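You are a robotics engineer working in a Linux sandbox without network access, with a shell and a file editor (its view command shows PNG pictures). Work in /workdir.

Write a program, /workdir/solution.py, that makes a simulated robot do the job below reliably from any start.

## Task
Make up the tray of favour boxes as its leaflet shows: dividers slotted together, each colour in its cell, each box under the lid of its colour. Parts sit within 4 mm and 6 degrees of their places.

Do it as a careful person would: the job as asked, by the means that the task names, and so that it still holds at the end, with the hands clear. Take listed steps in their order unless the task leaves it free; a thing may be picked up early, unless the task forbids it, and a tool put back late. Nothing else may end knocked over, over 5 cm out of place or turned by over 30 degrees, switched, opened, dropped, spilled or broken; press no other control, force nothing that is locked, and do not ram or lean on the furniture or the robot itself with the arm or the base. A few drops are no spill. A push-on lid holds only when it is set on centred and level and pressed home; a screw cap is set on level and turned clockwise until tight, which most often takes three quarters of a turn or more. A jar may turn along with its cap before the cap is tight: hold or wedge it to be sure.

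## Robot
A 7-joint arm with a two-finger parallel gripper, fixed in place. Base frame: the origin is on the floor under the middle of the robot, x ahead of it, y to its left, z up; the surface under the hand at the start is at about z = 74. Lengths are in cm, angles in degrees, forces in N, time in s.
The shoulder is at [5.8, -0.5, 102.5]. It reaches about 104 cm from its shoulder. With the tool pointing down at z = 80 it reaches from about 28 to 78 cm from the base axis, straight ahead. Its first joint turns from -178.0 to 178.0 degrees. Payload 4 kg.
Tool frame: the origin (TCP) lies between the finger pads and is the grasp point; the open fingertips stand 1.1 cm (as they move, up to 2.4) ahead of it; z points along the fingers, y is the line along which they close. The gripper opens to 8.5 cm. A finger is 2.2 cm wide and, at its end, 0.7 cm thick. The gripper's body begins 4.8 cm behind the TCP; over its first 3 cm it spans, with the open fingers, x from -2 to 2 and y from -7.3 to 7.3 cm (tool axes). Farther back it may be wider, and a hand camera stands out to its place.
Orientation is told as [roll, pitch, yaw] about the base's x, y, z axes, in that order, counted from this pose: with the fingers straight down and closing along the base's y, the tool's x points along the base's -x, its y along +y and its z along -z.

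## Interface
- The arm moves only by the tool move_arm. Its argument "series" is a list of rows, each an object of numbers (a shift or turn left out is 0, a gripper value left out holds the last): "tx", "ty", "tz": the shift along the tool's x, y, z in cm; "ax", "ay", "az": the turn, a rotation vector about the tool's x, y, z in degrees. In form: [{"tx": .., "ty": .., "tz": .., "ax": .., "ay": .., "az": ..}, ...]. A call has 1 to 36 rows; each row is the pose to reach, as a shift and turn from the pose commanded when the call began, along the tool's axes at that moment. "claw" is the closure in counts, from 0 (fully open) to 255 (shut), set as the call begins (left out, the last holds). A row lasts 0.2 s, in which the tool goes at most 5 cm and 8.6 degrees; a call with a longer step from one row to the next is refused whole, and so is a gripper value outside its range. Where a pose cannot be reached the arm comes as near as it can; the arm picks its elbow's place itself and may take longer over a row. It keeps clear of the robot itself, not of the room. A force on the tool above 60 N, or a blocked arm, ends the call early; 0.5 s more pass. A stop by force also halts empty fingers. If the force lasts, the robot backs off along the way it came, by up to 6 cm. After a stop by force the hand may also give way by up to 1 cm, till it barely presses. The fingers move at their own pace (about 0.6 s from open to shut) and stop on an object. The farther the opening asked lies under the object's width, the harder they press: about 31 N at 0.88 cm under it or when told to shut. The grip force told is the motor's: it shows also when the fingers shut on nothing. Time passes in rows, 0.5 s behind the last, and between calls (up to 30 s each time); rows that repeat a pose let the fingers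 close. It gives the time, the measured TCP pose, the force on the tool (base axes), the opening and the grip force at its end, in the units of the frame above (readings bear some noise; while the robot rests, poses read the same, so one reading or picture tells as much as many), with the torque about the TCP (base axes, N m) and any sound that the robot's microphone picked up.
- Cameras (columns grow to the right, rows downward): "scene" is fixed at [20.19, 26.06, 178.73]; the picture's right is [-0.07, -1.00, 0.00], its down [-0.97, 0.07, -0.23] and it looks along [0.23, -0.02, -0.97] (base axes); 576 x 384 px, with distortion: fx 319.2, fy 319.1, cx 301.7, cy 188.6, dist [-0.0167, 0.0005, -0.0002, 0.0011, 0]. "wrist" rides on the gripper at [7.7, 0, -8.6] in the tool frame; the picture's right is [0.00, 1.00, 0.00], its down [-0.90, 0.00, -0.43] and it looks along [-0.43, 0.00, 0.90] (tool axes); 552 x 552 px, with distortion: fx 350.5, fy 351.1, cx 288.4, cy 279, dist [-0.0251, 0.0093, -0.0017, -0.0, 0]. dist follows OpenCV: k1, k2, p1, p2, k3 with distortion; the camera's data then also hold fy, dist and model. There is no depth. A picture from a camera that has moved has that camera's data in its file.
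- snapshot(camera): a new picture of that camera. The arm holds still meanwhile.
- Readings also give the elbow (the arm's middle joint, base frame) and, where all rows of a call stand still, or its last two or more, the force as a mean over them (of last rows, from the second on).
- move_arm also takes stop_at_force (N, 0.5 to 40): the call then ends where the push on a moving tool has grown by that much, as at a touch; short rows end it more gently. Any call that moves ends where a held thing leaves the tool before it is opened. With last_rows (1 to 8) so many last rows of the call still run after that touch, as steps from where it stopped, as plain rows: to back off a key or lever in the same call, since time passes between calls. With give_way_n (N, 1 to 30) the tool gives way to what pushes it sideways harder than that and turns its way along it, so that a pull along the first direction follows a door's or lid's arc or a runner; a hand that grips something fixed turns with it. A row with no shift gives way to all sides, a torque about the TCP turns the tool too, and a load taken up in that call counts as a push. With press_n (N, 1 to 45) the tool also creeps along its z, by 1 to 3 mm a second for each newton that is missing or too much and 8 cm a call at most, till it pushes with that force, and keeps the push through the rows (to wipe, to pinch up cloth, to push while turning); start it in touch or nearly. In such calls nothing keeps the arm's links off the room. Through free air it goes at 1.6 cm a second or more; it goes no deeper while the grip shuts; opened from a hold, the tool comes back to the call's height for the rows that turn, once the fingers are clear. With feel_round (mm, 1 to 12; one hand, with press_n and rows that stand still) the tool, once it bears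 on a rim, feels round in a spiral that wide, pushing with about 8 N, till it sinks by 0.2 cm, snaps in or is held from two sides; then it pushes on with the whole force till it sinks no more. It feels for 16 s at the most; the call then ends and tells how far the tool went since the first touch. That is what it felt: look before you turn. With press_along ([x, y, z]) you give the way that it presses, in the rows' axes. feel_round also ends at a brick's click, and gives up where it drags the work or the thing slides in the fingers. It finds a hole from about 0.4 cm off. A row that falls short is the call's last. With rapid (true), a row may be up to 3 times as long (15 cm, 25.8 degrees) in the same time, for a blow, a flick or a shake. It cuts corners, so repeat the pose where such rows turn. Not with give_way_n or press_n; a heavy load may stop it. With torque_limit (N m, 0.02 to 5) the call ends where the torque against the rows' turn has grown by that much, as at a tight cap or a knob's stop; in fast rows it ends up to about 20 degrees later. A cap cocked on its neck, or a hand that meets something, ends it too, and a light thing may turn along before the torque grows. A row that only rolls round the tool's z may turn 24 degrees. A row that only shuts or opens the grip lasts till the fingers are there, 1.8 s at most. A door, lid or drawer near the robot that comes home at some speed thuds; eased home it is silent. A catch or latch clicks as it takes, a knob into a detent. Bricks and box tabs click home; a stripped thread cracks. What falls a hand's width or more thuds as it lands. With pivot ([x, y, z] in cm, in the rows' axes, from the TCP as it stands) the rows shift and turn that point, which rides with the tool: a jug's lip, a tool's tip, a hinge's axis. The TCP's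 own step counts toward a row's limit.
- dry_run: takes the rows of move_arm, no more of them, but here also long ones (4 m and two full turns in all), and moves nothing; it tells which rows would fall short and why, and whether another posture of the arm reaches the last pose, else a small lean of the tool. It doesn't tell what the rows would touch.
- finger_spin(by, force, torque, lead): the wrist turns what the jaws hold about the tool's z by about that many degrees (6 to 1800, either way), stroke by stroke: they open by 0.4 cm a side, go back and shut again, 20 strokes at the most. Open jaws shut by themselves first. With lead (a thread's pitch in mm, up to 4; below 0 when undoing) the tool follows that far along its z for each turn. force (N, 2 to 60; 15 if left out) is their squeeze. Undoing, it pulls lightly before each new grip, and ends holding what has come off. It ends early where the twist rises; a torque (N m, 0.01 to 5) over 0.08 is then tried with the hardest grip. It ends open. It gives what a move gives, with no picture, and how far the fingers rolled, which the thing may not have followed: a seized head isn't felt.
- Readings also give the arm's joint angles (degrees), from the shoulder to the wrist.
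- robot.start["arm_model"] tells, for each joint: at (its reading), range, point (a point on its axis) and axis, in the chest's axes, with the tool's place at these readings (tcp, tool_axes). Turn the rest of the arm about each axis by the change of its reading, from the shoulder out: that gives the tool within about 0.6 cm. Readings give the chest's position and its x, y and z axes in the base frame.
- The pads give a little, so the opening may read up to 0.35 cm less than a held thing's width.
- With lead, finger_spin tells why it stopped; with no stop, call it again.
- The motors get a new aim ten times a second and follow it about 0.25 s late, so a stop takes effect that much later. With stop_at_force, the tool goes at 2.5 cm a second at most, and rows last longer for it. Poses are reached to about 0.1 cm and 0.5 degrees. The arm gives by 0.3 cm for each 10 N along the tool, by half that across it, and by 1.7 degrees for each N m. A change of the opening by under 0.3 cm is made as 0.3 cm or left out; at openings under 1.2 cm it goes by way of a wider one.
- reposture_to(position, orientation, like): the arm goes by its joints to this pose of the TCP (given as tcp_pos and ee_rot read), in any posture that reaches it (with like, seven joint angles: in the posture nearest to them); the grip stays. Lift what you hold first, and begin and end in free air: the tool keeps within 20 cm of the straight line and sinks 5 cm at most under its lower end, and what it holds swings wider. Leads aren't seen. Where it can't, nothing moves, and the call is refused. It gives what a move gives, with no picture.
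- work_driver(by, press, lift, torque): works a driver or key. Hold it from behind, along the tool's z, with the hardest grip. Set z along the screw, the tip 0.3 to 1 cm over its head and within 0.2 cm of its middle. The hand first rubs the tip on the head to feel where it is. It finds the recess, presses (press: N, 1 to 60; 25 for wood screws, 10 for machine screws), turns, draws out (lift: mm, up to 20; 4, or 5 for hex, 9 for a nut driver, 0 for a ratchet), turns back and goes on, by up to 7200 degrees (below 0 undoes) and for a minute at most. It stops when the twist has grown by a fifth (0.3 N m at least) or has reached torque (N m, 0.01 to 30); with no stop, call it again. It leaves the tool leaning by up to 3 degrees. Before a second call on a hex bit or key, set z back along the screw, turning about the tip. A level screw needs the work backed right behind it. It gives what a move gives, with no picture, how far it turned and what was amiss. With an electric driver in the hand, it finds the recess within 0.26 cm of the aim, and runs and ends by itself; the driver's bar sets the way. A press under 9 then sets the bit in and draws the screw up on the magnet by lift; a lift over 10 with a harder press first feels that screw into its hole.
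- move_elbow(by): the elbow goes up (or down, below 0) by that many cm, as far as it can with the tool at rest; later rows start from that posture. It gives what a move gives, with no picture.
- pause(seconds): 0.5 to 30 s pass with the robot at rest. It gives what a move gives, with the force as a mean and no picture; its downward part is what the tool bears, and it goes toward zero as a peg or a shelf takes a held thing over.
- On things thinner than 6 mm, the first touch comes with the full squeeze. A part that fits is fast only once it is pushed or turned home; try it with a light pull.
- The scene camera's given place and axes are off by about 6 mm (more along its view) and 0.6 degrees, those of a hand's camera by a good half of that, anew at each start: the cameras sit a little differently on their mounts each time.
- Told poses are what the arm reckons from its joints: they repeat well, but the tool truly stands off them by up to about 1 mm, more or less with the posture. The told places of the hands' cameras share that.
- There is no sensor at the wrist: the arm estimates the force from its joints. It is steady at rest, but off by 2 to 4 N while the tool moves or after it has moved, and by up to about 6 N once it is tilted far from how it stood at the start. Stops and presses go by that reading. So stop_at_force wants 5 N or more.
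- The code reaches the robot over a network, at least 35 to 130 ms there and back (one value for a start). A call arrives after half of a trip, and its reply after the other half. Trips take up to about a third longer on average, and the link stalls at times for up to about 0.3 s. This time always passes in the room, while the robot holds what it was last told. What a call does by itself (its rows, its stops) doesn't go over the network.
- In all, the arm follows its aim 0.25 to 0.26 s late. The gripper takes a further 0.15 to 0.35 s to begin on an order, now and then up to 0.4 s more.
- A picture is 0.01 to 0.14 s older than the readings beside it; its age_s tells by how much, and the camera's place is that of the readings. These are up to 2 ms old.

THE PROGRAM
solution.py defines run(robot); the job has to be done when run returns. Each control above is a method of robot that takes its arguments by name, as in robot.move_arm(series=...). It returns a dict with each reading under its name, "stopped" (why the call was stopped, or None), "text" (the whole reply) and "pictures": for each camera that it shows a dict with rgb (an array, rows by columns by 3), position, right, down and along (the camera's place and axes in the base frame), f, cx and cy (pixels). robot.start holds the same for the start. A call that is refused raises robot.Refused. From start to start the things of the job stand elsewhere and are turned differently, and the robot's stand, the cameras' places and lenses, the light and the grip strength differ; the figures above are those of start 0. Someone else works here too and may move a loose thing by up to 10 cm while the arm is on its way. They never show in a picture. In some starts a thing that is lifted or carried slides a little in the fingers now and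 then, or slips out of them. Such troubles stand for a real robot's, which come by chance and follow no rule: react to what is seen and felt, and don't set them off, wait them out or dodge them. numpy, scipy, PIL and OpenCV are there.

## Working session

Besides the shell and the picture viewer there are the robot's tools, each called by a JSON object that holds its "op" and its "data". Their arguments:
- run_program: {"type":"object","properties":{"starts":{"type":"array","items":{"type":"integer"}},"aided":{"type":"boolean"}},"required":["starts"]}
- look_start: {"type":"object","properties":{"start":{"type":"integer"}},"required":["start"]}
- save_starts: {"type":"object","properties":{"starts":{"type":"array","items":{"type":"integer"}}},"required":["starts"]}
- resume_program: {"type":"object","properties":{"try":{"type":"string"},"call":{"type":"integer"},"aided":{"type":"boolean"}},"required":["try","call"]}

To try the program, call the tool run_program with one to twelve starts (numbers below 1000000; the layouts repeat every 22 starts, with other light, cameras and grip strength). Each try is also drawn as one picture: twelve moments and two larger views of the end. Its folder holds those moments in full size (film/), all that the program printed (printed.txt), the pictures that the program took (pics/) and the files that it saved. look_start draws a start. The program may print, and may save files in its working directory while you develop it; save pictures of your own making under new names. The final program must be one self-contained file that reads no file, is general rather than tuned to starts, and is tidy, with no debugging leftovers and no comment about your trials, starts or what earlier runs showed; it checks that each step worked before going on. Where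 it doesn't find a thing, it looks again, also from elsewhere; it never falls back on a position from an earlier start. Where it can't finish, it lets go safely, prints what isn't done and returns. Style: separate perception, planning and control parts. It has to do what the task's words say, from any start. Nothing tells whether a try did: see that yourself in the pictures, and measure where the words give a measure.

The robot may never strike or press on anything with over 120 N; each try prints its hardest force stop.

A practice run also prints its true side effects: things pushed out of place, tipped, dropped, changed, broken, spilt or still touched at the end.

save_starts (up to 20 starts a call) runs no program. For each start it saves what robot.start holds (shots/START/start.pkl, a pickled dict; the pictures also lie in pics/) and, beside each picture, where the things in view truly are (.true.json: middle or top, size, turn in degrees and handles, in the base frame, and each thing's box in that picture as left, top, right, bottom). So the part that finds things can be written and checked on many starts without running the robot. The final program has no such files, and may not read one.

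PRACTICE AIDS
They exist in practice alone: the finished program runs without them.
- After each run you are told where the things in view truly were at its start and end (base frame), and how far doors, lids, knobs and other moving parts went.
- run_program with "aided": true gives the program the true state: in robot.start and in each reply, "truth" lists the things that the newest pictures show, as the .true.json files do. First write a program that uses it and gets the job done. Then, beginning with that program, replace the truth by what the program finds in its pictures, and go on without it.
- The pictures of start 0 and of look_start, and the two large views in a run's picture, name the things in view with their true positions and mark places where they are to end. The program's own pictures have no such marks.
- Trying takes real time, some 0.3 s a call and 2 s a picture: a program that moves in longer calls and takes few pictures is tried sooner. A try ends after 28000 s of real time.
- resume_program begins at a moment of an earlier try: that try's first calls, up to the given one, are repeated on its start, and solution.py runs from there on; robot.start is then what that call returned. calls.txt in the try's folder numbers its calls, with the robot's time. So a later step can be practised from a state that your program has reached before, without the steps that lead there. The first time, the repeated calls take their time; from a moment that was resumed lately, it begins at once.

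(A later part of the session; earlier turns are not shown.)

{"op": "run_program", "data": {"starts": [400,401,402,403,404,405,406,407,408,409,410], "aided": false}}

```text
start 400: the program ran to its end; ended at 597 s after 347 calls; force stops 0; side effects: none; picture: runs/042_start400/film.png
truly, at the start (base frame, cm): brown favour tray middle [49.9, 25.4, 75.2], turned -135.0 degrees; long slotted divider middle [68.4, 43.3, 76.1], turned -47.0 degrees; short slotted divider middle [62.8, 38.1, 76.1], turned -47.0 degrees; short slotted divider middle [65.6, 40.7, 76.1], turned -47.0 degrees; red favour box middle [28.0, 39.6, 76.0], turned 47.0 degrees; red favour box lid middle [74.5, 10.8, 74.8], turned -119.0 degrees; yellow favour box middle [32.4, 31.6, 76.0], turned -55.0 degrees; yellow favour box lid middle [89.8, 16.9, 74.8], turned -126.0 degrees; green favour box middle [36.4, 57.7, 76.0], turned 33.0 degrees; green favour box lid middle [69.3, -4.8, 74.8], turned 26.0 degrees; pink favour box middle [53.0, 48.9, 76.0], turned -146.0 degrees; pink favour box lid middle [63.9, 20.3, 74.8], turned 136.0 degrees; blue favour box middle [49.4, 39.6, 76.0], turned 157.0 degrees; blue favour box lid middle [59.2, 10.7, 74.8], turned 75.0 degrees; white favour box middle [43.0, 51.9, 76.0], turned 44.0 degrees; white favour box lid middle [87.9, 2.6, 74.8], turned -64.0 degrees
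truly, at the end (base frame, cm): brown favour tray middle [50.1, 25.5, 75.2], turned -135.0 degrees; short slotted divider middle [48.2, 23.6, 75.4], turned -45.0 degrees; red favour box lid middle [56.0, 27.5, 77.7], turned -45.0 degrees; yellow favour box lid middle [52.0, 23.6, 77.7], turned -135.0 degrees; green favour box lid middle [48.2, 19.8, 77.7], turned 45.0 degrees; pink favour box lid middle [52.1, 31.2, 77.7], turned 45.0 degrees; blue favour box lid middle [48.3, 27.4, 77.7], turned 135.0 degrees; white favour box lid middle [44.3, 23.5, 77.7], turned -45.0 degrees; divider rack middle [65.1, 40.3, 74.7], turned -47.0 degrees; favour tray leaflet middle [75.1, 58.5, 87.3], turned -52.0 degrees
The tray is made up.

start 401: the program ran to its end; ended at 617 s after 366 calls; force stops 0; side effects: none; picture: runs/042_start401/film.png
truly, at the start (base frame, cm): brown favour tray middle [50.3, 15.1, 75.2], turned -84.0 degrees; long slotted divider middle [67.0, 29.3, 76.1], turned -58.0 degrees; short slotted divider middle [60.5, 25.3, 76.1], turned -58.0 degrees; short slotted divider middle [63.8, 27.3, 76.1], turned -58.0 degrees; red favour box middle [57.4, 41.1, 76.0], turned 71.0 degrees; red favour box lid middle [63.0, -3.8, 74.8], turned 14.0 degrees; yellow favour box middle [26.7, 41.5, 76.0], turned -153.0 degrees; yellow favour box lid middle [88.2, 8.3, 74.8], turned 105.0 degrees; green favour box middle [36.3, 50.8, 76.0], turned -113.0 degrees; green favour box lid middle [77.2, 17.5, 74.8], turned -100.0 degrees; pink favour box middle [52.6, 48.4, 76.0], turned 93.0 degrees; pink favour box lid middle [66.4, 7.9, 74.8], turned -153.0 degrees; blue favour box middle [33.1, 31.6, 76.0], turned 79.0 degrees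; blue favour box lid middle [80.0, 0.9, 74.8], turned 35.0 degrees; white favour box middle [44.5, 33.5, 76.0], turned 74.0 degrees; white favour box lid middle [74.5, -7.6, 74.8], turned 123.0 degrees
truly, at the end (base frame, cm): brown favour tray middle [50.1, 15.6, 75.2], turned -84.0 degrees; short slotted divider middle [49.8, 18.4, 75.4], turned 6.0 degrees; red favour box lid middle [52.3, 21.3, 77.7], turned 6.0 degrees; yellow favour box lid middle [52.8, 16.0, 77.7], turned -174.0 degrees; green favour box lid middle [53.3, 10.4, 77.7], turned 6.0 degrees; pink favour box lid middle [46.9, 20.8, 77.7], turned -174.0 degrees; blue favour box lid middle [47.4, 15.4, 77.7], turned 5.0 degrees; white favour box lid middle [47.9, 10.0, 77.7], turned 95.0 degrees; divider rack middle [63.7, 27.2, 74.7], turned -58.0 degrees
The tray is made up.

start 402: the program ran to its end; ended at 600 s after 343 calls; force stops 0; side effects: none; picture: runs/042_start402/film.png
truly, at the start (base frame, cm): brown favour tray middle [50.6, 30.8, 75.2], turned -44.0 degrees; long slotted divider middle [65.7, 42.5, 76.1], turned -51.0 degrees; short slotted divider middle [59.8, 37.8, 76.1], turned -51.0 degrees; short slotted divider middle [62.8, 40.1, 76.1], turned -51.0 degrees; red favour box middle [46.8, 63.5, 76.0], turned 129.0 degrees; red favour box lid middle [61.1, 15.4, 74.8], turned -135.0 degrees; yellow favour box middle [36.8, 40.4, 76.0], turned -45.0 degrees; yellow favour box lid middle [79.7, 15.0, 74.8], turned 162.0 degrees; green favour box middle [37.3, 29.1, 76.0], turned -3.0 degrees; green favour box lid middle [67.8, 7.0, 74.8], turned -143.0 degrees; pink favour box middle [35.2, 52.4, 76.0], turned -146.0 degrees;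 pink favour box lid middle [42.7, 21.2, 74.8], turned -67.0 degrees; blue favour box middle [26.4, 40.3, 76.0], turned -15.0 degrees; blue favour box lid middle [67.9, 29.0, 74.8], turned 46.0 degrees; white favour box middle [52.5, 45.2, 76.0], turned -84.0 degrees; white favour box lid middle [47.8, 13.1, 74.8], turned -75.0 degrees
truly, at the end (base frame, cm): brown favour tray middle [50.2, 31.2, 75.2], turned -45.0 degrees; short slotted divider middle [48.3, 33.2, 75.4], turned 43.0 degrees; red favour box lid middle [48.4, 36.9, 77.7], turned -136.0 degrees; yellow favour box middle [52.3, 33.1, 76.3], turned -136.0 degrees; yellow favour box lid middle [52.3, 33.1, 77.7], turned 134.0 degrees; green favour box lid middle [56.1, 29.2, 77.7], turned 135.0 degrees; pink favour box lid middle [44.6, 33.2, 77.7], turned -46.0 degrees; blue favour box lid middle [48.3, 29.4, 77.7], turned 44.0 degrees; white favour box lid middle [52.2, 25.5, 77.7], turned -45.0 degrees; divider rack middle [62.7, 40.1, 74.7], turned -52.0 degrees; favour tray leaflet middle [73.6, 61.5, 87.3], turned -43.0 degrees
The tray is made up.

start 403: the program ran to its end; ended at 725 s after 406 calls; force stops 0; side effects: none; picture: runs/042_start403/film.png
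truly, at the start (base frame, cm): brown favour tray middle [37.9, 46.5, 75.2], turned 121.0 degrees; long slotted divider middle [61.9, 41.0, 76.1], turned -47.0 degrees; short slotted divider middle [56.3, 35.8, 76.1], turned -47.0 degrees; short slotted divider middle [59.1, 38.4, 76.1], turned -47.0 degrees; red favour box middle [48.3, 31.5, 76.0], turned 112.0 degrees; red favour box lid middle [55.0, 8.5, 74.8], turned 67.0 degrees; yellow favour box middle [38.4, 27.8, 76.0], turned 54.0 degrees; yellow favour box lid middle [76.2, 23.7, 74.8], turned -59.0 degrees; green favour box middle [30.5, 60.0, 76.0], turned 18.0 degrees; green favour box lid middle [49.6, 20.7, 74.8], turned 163.0 degrees; pink favour box middle [46.5, 55.3, 76.0], turned -119.0 degrees; pink favour box lid middle [72.1, 32.9, 74.8], turned 34.0 degrees; blue favour box middle [25.5, 40.3, 76.0], turned 130.0 degrees; blue favour box lid middle [73.4, 11.9, 74.8], turned 107.0 degrees; white favour box middle [21.1, 53.3, 76.0], turned -7.0 degrees; white favour box lid middle [61.5, 22.8, 74.8], turned -100.0 degrees
truly, at the end (base frame, cm): brown favour tray middle [37.3, 47.0, 75.2], turned 121.0 degrees; short slotted divider middle [36.0, 49.4, 75.4], turned 30.0 degrees; red favour box lid middle [36.9, 53.2, 77.7], turned 121.0 degrees; yellow favour box lid middle [39.7, 48.5, 77.7], turned 31.0 degrees; green favour box lid middle [42.4, 43.8, 77.7], turned -60.0 degrees; pink favour box lid middle [32.3, 50.4, 77.7], turned 30.0 degrees; blue favour box lid middle [35.1, 45.8, 77.7], turned 121.0 degrees; white favour box middle [37.8, 40.9, 76.3], turned -60.0 degrees; white favour box lid middle [37.8, 40.9, 77.7], turned -60.0 degrees; divider rack middle [59.1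, 38.4, 74.7], turned -47.0 degrees; favour tray leaflet middle [76.5, 57.3, 87.3], turned -38.0 degrees
The tray is made up.

start 404: the program ran to its end; ended at 590 s after 354 calls; force stops 0; side effects: none; picture: runs/042_start404/film.png
truly, at the start (base frame, cm): brown favour tray middle [49.0, 22.3, 75.2], turned -53.0 degrees; long slotted divider middle [63.9, 38.5, 76.1], turned -62.0 degrees; short slotted divider middle [57.2, 34.9, 76.1], turned -62.0 degrees; short slotted divider middle [60.6, 36.7, 76.1], turned -62.0 degrees; red favour box middle [37.9, 39.8, 76.0], turned -30.0 degrees; red favour box lid middle [77.4, 1.4, 74.8], turned 5.0 degrees; yellow favour box middle [29.4, 59.4, 76.0], turned 91.0 degrees; yellow favour box lid middle [43.9, 10.6, 74.8], turned 20.0 degrees; green favour box middle [34.3, 31.7, 76.0], turned -172.0 degrees; green favour box lid middle [67.7, -4.4, 74.8], turned 36.0 degrees; pink favour box middle [42.4, 54.6, 76.0], turned 51.0 degrees; pink favour box lid middle [89.2, 22.0, 74.8], turned -179.0 degrees; blue favour box middle [24.2, 40.8, 76.0], turned 30.0 degrees; blue favour box lid middle [58.7, 10.0, 74.8], turned -173.0 degrees; white favour box middle [33.2, 51.7, 76.0], turned 43.0 degrees; white favour box lid middle [68.5, 23.4, 74.8], turned 40.0 degrees
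truly, at the end (base frame, cm): brown favour tray middle [48.6, 22.4, 75.2], turned -54.0 degrees; short slotted divider middle [47.0, 24.7, 75.4], turned -144.0 degrees; red favour box lid middle [47.6, 28.5, 77.7], turned 36.0 degrees; yellow favour box lid middle [50.8, 24.1, 77.7], turned -54.0 degrees; green favour box lid middle [54.0, 19.7, 77.7], turned -54.0 degrees; pink favour box lid middle [43.3, 25.3, 77.7], turned -144.0 degrees; blue favour box lid middle [46.4, 20.9, 77.7], turned -144.0 degrees; white favour box lid middle [49.7, 16.5, 77.7], turned 36.0 degrees; divider rack middle [60.5, 36.6, 74.7], turned -62.0 degrees; favour tray leaflet middle [64.7, 61.1, 87.3], turned -38.0 degrees
The tray is made up.

start 405: the program ran to its end; ended at 614 s after 353 calls; force stops 0; side effects: none; picture: runs/042_start405/film.png
truly, at the start (base frame, cm): brown favour tray middle [48.9, 8.6, 75.2], turned 140.0 degrees; long slotted divider middle [64.4, 33.3, 76.1], turned -31.0 degrees; short slotted divider middle [60.5, 26.8, 76.1], turned -31.0 degrees; short slotted divider middle [62.4, 30.1, 76.1], turned -31.0 degrees; red favour box middle [39.1, 35.1, 76.0], turned 150.0 degrees; red favour box lid middle [84.5, 16.5, 74.8], turned 40.0 degrees; yellow favour box middle [48.9, 27.6, 76.0], turned -21.0 degrees; yellow favour box lid middle [72.4, -12.8, 74.8], turned 142.0 degrees; green favour box middle [31.7, 31.6, 76.0], turned -115.0 degrees; green favour box lid middle [76.9, 22.4, 74.8], turned 2.0 degrees; pink favour box middle [44.0, 46.3, 76.0], turned -37.0 degrees; pink favour box lid middle [63.3, 16.2, 74.8], turned -46.0 degrees; blue favour box middle [24.9, 38.9, 76.0], turned 84.0 degrees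; blue favour box lid middle [70.6, 10.7, 74.8], turned 172.0 degrees; white favour box middle [55.2, 20.0, 76.0], turned -66.0 degrees; white favour box lid middle [73.3, 0.3, 74.8], turned -12.0 degrees
truly, at the end (base frame, cm): brown favour tray middle [48.7, 8.6, 75.2], turned 141.0 degrees; long slotted divider middle [48.7, 8.7, 75.4], turned -39.0 degrees; red favour box lid middle [46.3, 14.2, 77.7], turned 51.0 degrees; yellow favour box lid middle [50.5, 10.7, 77.7], turned 141.0 degrees; green favour box lid middle [54.7, 7.3, 77.7], turned -39.0 degrees; pink favour box lid middle [42.8, 10.1, 77.7], turned -40.0 degrees; blue favour box lid middle [47.0, 6.6, 77.7], turned -129.0 degrees; white favour box lid middle [51.3, 3.1, 77.7], turned -39.0 degrees; divider rack middle [62.4, 30.0, 74.7], turned -31.0 degrees
The tray is made up.

start 406: the program ran to its end; ended at 571 s after 337 calls; force stops 0; side effects: none; picture: runs/042_start406/film.png
truly, at the start (base frame, cm): brown favour tray middle [39.6, 26.8, 75.2], turned 105.0 degrees; long slotted divider middle [64.6, 39.8, 76.1], turned -30.0 degrees; short slotted divider middle [60.8, 33.2, 76.1], turned -30.0 degrees; short slotted divider middle [62.7, 36.5, 76.1], turned -30.0 degrees; red favour box middle [29.8, 48.6, 76.0], turned -38.0 degrees; red favour box lid middle [48.0, 11.2, 74.8], turned 178.0 degrees; yellow favour box middle [26.2, 38.2, 76.0], turned 52.0 degrees; yellow favour box lid middle [69.2, 17.2, 74.8], turned -90.0 degrees; green favour box middle [38.2, 46.2, 76.0], turned 115.0 degrees; green favour box lid middle [59.6, 10.3, 74.8], turned -34.0 degrees; pink favour box middle [46.3, 56.4, 76.0], turned -112.0 degrees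; pink favour box lid middle [66.7, 1.0, 74.8], turned -166.0 degrees; blue favour box middle [23.1, 53.8, 76.0], turned 127.0 degrees; blue favour box lid middle [77.0, 26.0, 74.8], turned -30.0 degrees; white favour box middle [51.3, 40.4, 76.0], turned -4.0 degrees; white favour box lid middle [53.8, 4.1, 74.8], turned 156.0 degrees
truly, at the end (base frame, cm): brown favour tray middle [39.2, 27.0, 75.2], turned 105.0 degrees; short slotted divider middle [38.6, 29.7, 75.4], turned 15.0 degrees; red favour box lid middle [40.6, 33.0, 77.7], turned -166.0 degrees; yellow favour box lid middle [41.8, 27.7, 77.7], turned 15.0 degrees; green favour box lid middle [43.2, 22.4, 77.7], turned 104.0 degrees; pink favour box lid middle [35.3, 31.6, 77.7], turned -166.0 degrees; blue favour box lid middle [36.6, 26.4, 77.7], turned -75.0 degrees; white favour box lid middle [38.0, 21.1, 77.7], turned -166.0 degrees; divider rack middle [62.7, 36.5, 74.7], turned -30.0 degrees
The tray is made up.

start 407: the program ran to its end; ended at 585 s after 364 calls; force stops 0; side effects: none; picture: runs/042_start407/film.png
truly, at the start (base frame, cm): brown favour tray middle [40.3, 33.6, 75.2], turned 118.0 degrees; long slotted divider middle [55.1, 48.7, 76.1], turned -56.0 degrees; short slotted divider middle [48.7, 44.4, 76.1], turned -56.0 degrees; short slotted divider middle [51.9, 46.5, 76.1], turned -56.0 degrees; red favour box middle [12.9, 57.6, 76.0], turned 165.0 degrees; red favour box lid middle [54.2, 20.7, 74.8], turned 178.0 degrees; yellow favour box middle [28.0, 28.8, 76.0], turned 49.0 degrees; yellow favour box lid middle [73.8, 24.2, 74.8], turned -24.0 degrees; green favour box middle [26.8, 52.2, 76.0], turned 156.0 degrees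; green favour box lid middle [60.5, 0.8, 74.8], turned -39.0 degrees; pink favour box middle [35.0, 67.3, 76.0], turned -176.0 degrees; pink favour box lid middle [65.2, 18.0, 74.8], turned -156.0 degrees; blue favour box middle [20.0, 36.9, 76.0], turned 63.0 degrees; blue favour box lid middle [60.1, 26.2, 74.8], turned -47.0 degrees; white favour box middle [37.5, 52.2, 76.0], turned 62.0 degrees; white favour box lid middle [66.3, 34.7, 74.8], turned -159.0 degrees
truly, at the end (base frame, cm): brown favour tray middle [40.2, 34.0, 75.2], turned 118.0 degrees; short slotted divider middle [39.0, 36.5, 75.4], turned -152.0 degrees; red favour box lid middle [40.2, 40.2, 77.7], turned -152.0 degrees; yellow favour box lid middle [42.7, 35.3, 77.7], turned 118.0 degrees; green favour box lid middle [45.3, 30.4, 77.7], turned 117.0 degrees; pink favour box lid middle [35.4, 37.6, 77.7], turned -152.0 degrees; blue favour box lid middle [37.9, 32.8, 77.7], turned -62.0 degrees; white favour box lid middle [40.5, 28.0, 77.7], turned -153.0 degrees; divider rack middle [51.9, 46.5, 74.7], turned -56.0 degrees; favour tray leaflet middle [63.2, 63.1, 87.3], turned -43.0 degrees
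The tray is made up.

start 408: the program ran to its end; ended at 841 s after 443 calls; force stops 0; side effects: none; picture: runs/042_start408/film.png
truly, at the start (base frame, cm): brown favour tray middle [41.3, 35.1, 75.2], turned -42.0 degrees; long slotted divider middle [52.6, 49.4, 76.1], turned -54.0 degrees; short slotted divider middle [46.5, 44.9, 76.1], turned -54.0 degrees; short slotted divider middle [49.5, 47.2, 76.1], turned -54.0 degrees; red favour box middle [31.4, 47.4, 76.0], turned 167.0 degrees; red favour box lid middle [36.7, 21.3, 74.8], turned 108.0 degrees; yellow favour box middle [22.5, 43.3, 76.0], turned 2.0 degrees; yellow favour box lid middle [76.7, 29.7, 74.8], turned 50.0 degrees; green favour box middle [38.8, 54.1, 76.0], turned 73.0 degrees; green favour box lid middle [56.4, 22.6, 74.8], turned -83.0 degrees; pink favour box middle [10.5, 47.9, 76.0], turned 130.0 degrees; pink favour box lid middle [69.8, 16.4, 74.8], turned 82.0 degrees; blue favour box middle [26.9, 56.7, 76.0], turned -74.0 degrees; blue favour box lid middle [62.2, 31.2, 74.8], turned -118.0 degrees; white favour box middle [23.3, 64.6, 76.0], turned 108.0 degrees; white favour box lid middle [27.5, 30.6, 74.8], turned 32.0 degrees
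truly, at the end (base frame, cm): brown favour tray middle [40.7, 35.4, 75.2], turned -43.0 degrees; short slotted divider middle [38.7, 37.4, 75.4], turned -133.0 degrees; red favour box lid middle [38.5, 41.2, 77.7], turned 137.0 degrees; yellow favour box lid middle [42.5, 37.5, 77.7], turned -42.0 degrees; green favour box lid middle [46.6, 33.8, 77.7], turned -132.0 degrees; pink favour box lid middle [34.9, 37.2, 77.7], turned 137.0 degrees; blue favour box lid middle [38.9, 33.6, 77.7], turned 48.0 degrees; white favour box lid middle [42.8, 29.8, 77.7], turned 47.0 degrees; divider rack middle [49.5, 47.1, 74.7], turned -54.0 degrees; favour tray leaflet middle [67.6, 58.6, 87.3], turned -40.0 degrees
The tray is made up.

start 409: the program ran to its end; ended at 570 s after 334 calls; force stops 0; side effects: none; picture: runs/042_start409/film.png
truly, at the start (base frame, cm): brown favour tray middle [44.5, 29.7, 75.2], turned -45.0 degrees; long slotted divider middle [60.5, 45.3, 76.1], turned -55.0 degrees; short slotted divider middle [54.3, 41.0, 76.1], turned -55.0 degrees; short slotted divider middle [57.4, 43.1, 76.1], turned -55.0 degrees; red favour box middle [30.6, 39.7, 76.0], turned 52.0 degrees; red favour box lid middle [25.2, 31.8, 74.8], turned 42.0 degrees; yellow favour box middle [42.0, 56.3, 76.0], turned -141.0 degrees; yellow favour box lid middle [78.6, 14.9, 74.8], turned 64.0 degrees; green favour box middle [64.2, 16.2, 76.0], turned 9.0 degrees; green favour box lid middle [48.4, 11.4, 74.8], turned -56.0 degrees; pink favour box middle [20.6, 41.6, 76.0], turned 167.0 degrees; pink favour box lid middle [66.9, 30.6, 74.8], turned 10.0 degrees; blue favour box middle [34.9, 48.2, 76.0], turned 46.0 degrees;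 blue favour box lid middle [71.6, 7.3, 74.8], turned 15.0 degrees; white favour box middle [40.2, 18.1, 76.0], turned -120.0 degrees; white favour box lid middle [61.0, 1.0, 74.8], turned -74.0 degrees
truly, at the end (base frame, cm): brown favour tray middle [44.6, 29.8, 75.2], turned -45.0 degrees; red favour box lid middle [42.8, 35.5, 77.7], turned 46.0 degrees; yellow favour box lid middle [46.6, 31.7, 77.7], turned 45.0 degrees; green favour box lid middle [50.5, 27.8, 77.7], turned -135.0 degrees; pink favour box lid middle [39.0, 31.7, 77.7], turned 45.0 degrees; blue favour box lid middle [42.8, 27.9, 77.7], turned 44.0 degrees; white favour box lid middle [46.6, 24.1, 77.7], turned -45.0 degrees; divider rack middle [57.4, 43.1, 74.7], turned -55.0 degrees; favour tray leaflet middle [63.9, 62.4, 87.3], turned -43.0 degrees
The tray is made up.

start 410: the program ran to its end; ended at 709 s after 379 calls; force stops 0; side effects: none; picture: runs/042_start410/film.png
truly, at the start (base frame, cm): brown favour tray middle [48.5, 20.2, 75.2], turned -135.0 degrees; long slotted divider middle [60.3, 37.5, 76.1], turned -46.0 degrees; short slotted divider middle [54.8, 32.2, 76.1], turned -46.0 degrees; short slotted divider middle [57.6, 34.8, 76.1], turned -46.0 degrees; red favour box middle [39.9, 60.4, 76.0], turned -133.0 degrees; red favour box lid middle [69.2, 3.6, 74.8], turned 19.0 degrees; yellow favour box middle [37.1, 27.5, 76.0], turned -138.0 degrees; yellow favour box lid middle [84.4, 13.4, 74.8], turned -116.0 degrees; green favour box middle [36.1, 51.1, 76.0], turned -127.0 degrees; green favour box lid middle [55.9, 0.7, 74.8], turned -56.0 degrees; pink favour box middle [26.5, 34.2, 76.0], turned -64.0 degrees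; pink favour box lid middle [64.7, 23.6, 74.8], turned -102.0 degrees; blue favour box middle [30.3, 41.9, 76.0], turned -115.0 degrees; blue favour box lid middle [71.2, 15.5, 74.8], turned 169.0 degrees; white favour box middle [58.4, 13.5, 76.0], turned 116.0 degrees; white favour box lid middle [71.6, 28.3, 74.8], turned 53.0 degrees
truly, at the end (base frame, cm): brown favour tray middle [48.8, 20.2, 75.2], turned -136.0 degrees; short slotted divider middle [46.9, 18.2, 75.4], turned -46.0 degrees; red favour box lid middle [54.7, 21.9, 77.7], turned 134.0 degrees; yellow favour box lid middle [50.8, 18.2, 77.7], turned -46.0 degrees; green favour box lid middle [46.9, 14.3, 77.7], turned -46.0 degrees; pink favour box lid middle [50.8, 25.7, 77.7], turned -136.0 degrees; blue favour box lid middle [46.9, 21.9, 77.7], turned -136.0 degrees; white favour box lid middle [43.1, 18.2, 77.7], turned 44.0 degrees; divider rack middle [57.5, 34.8, 74.7], turned -46.0 degrees; favour tray leaflet middle [67.7, 58.5, 87.3], turned -41.0 degrees
The tray is made up.
```

```bash
cd /workdir && cat tmp/chk.py | head -30; ls runs/042_start400; cat runs/042_start408/printed.txt | head
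```

```text
import numpy as np
D={
213:((44.1,22.8,-46),[(42.3,28.7,44),(46.1,24.8,134),(49.8,20.9,-135),(38.5,24.8,-136),(42.2,21.0,44),(46.0,17.1,-136)]),
282:((48.5,25.0,-34),[(45.5,30.4,146),(50.0,27.4,56),(54.6,24.2,56),(42.5,25.9,-34),(47.0,22.9,-124),(51.5,19.8,-34)]),
300:((49.2,21.0,-136),[(55.1,22.7,44),(51.2,19.0,-46),(47.3,15.3,-46),(51.4,26.6,-137),(47.5,23.0,-136),(43.4,19.3,44)]),
301:((44.2,22.5,-45),[(42.3,28.3,45),(46.1,24.5,135),(49.8,20.7,-135),(38.5,24.5,-135),(42.2,20.7,45),(46.2,16.8,135)]),
302:((44.8,18.0,80),[(48.4,22.9,80),(47.5,17.5,170),(46.6,12.3,80),(43.1,23.9,80),(42.3,18.6,80),(41.3,13.2,-10)]),
303:((42.7,27.0,-49),[(41.2,33.0,131),(44.8,28.8,131),(48.4,24.7,41),(37.1,29.4,131),(40.7,25.3,-48),(44.3,21.2,41)]),
304:((48.8,24.2,-34),[(45.9,29.5,146),(50.4,26.4,56),(54.9,23.3,56),(42.9,25.0,-34),(47.3,22.0,-124),(51.8,19.0,-34)]),
305:((48.4,23.9,-38),[(45.9,29.4,-38),(50.2,26.0,-38),(54.5,22.7,52),(42.5,25.1,52),(46.8,21.8,52),(51.1,18.4,142)]),
306:((38.4,29.1,-52),[(37.2,35.0,-52),(40.6,30.7,129),(44.0,26.5,-142),(32.8,31.7,-53),(36.4,27.5,129),(39.7,23.3,-142)]),
307:((37.6,28.8,85),[(40.8,34.0,-96),(40.3,28.6,-95),(39.9,23.2,175),(35.5,34.6,-6),(34.9,29.1,86),(34.5,23.6,-6)]),
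308:((44.0,16.2,-89),[(46.8,21.7,91),(46.8,16.3,-89),(46.8,10.8,1),(41.4,21.6,91),(41.4,16.1,1),(41.5,10.6,0)]),
309:((57.6,15.4,-91),[(60.4,20.8,-1),(60.4,15.4,179),(60.3,9.8,-91),(55.0,20.8,179),(55.0,15.5,-91),(54.9,10.1,0)])}
for s,(t,L) in D.items():
    a=np.radians(t[2]); R=np.array([[np.cos(a),-np.sin(a)],[np.sin(a),np.cos(a)]])
    loc=(np.array(L)[:,:2]-t[:2])@R
    want=np.array([(x,y) for y in (2.72,-2.72) for x in (-5.44,0,5.44)])
    e=[np.linalg.norm(loc-k*want,axis=1).max() for k in (1,-1)]
    print(s,np.round(min(e),2),'as tray' if e[0]<e[1] else 'half turn',max(abs((l[2]-t[2]+45)%90-45) for l in L))
calls.txt
film
film.png
pics
printed.txt
solution.py
The tray is made up.
```

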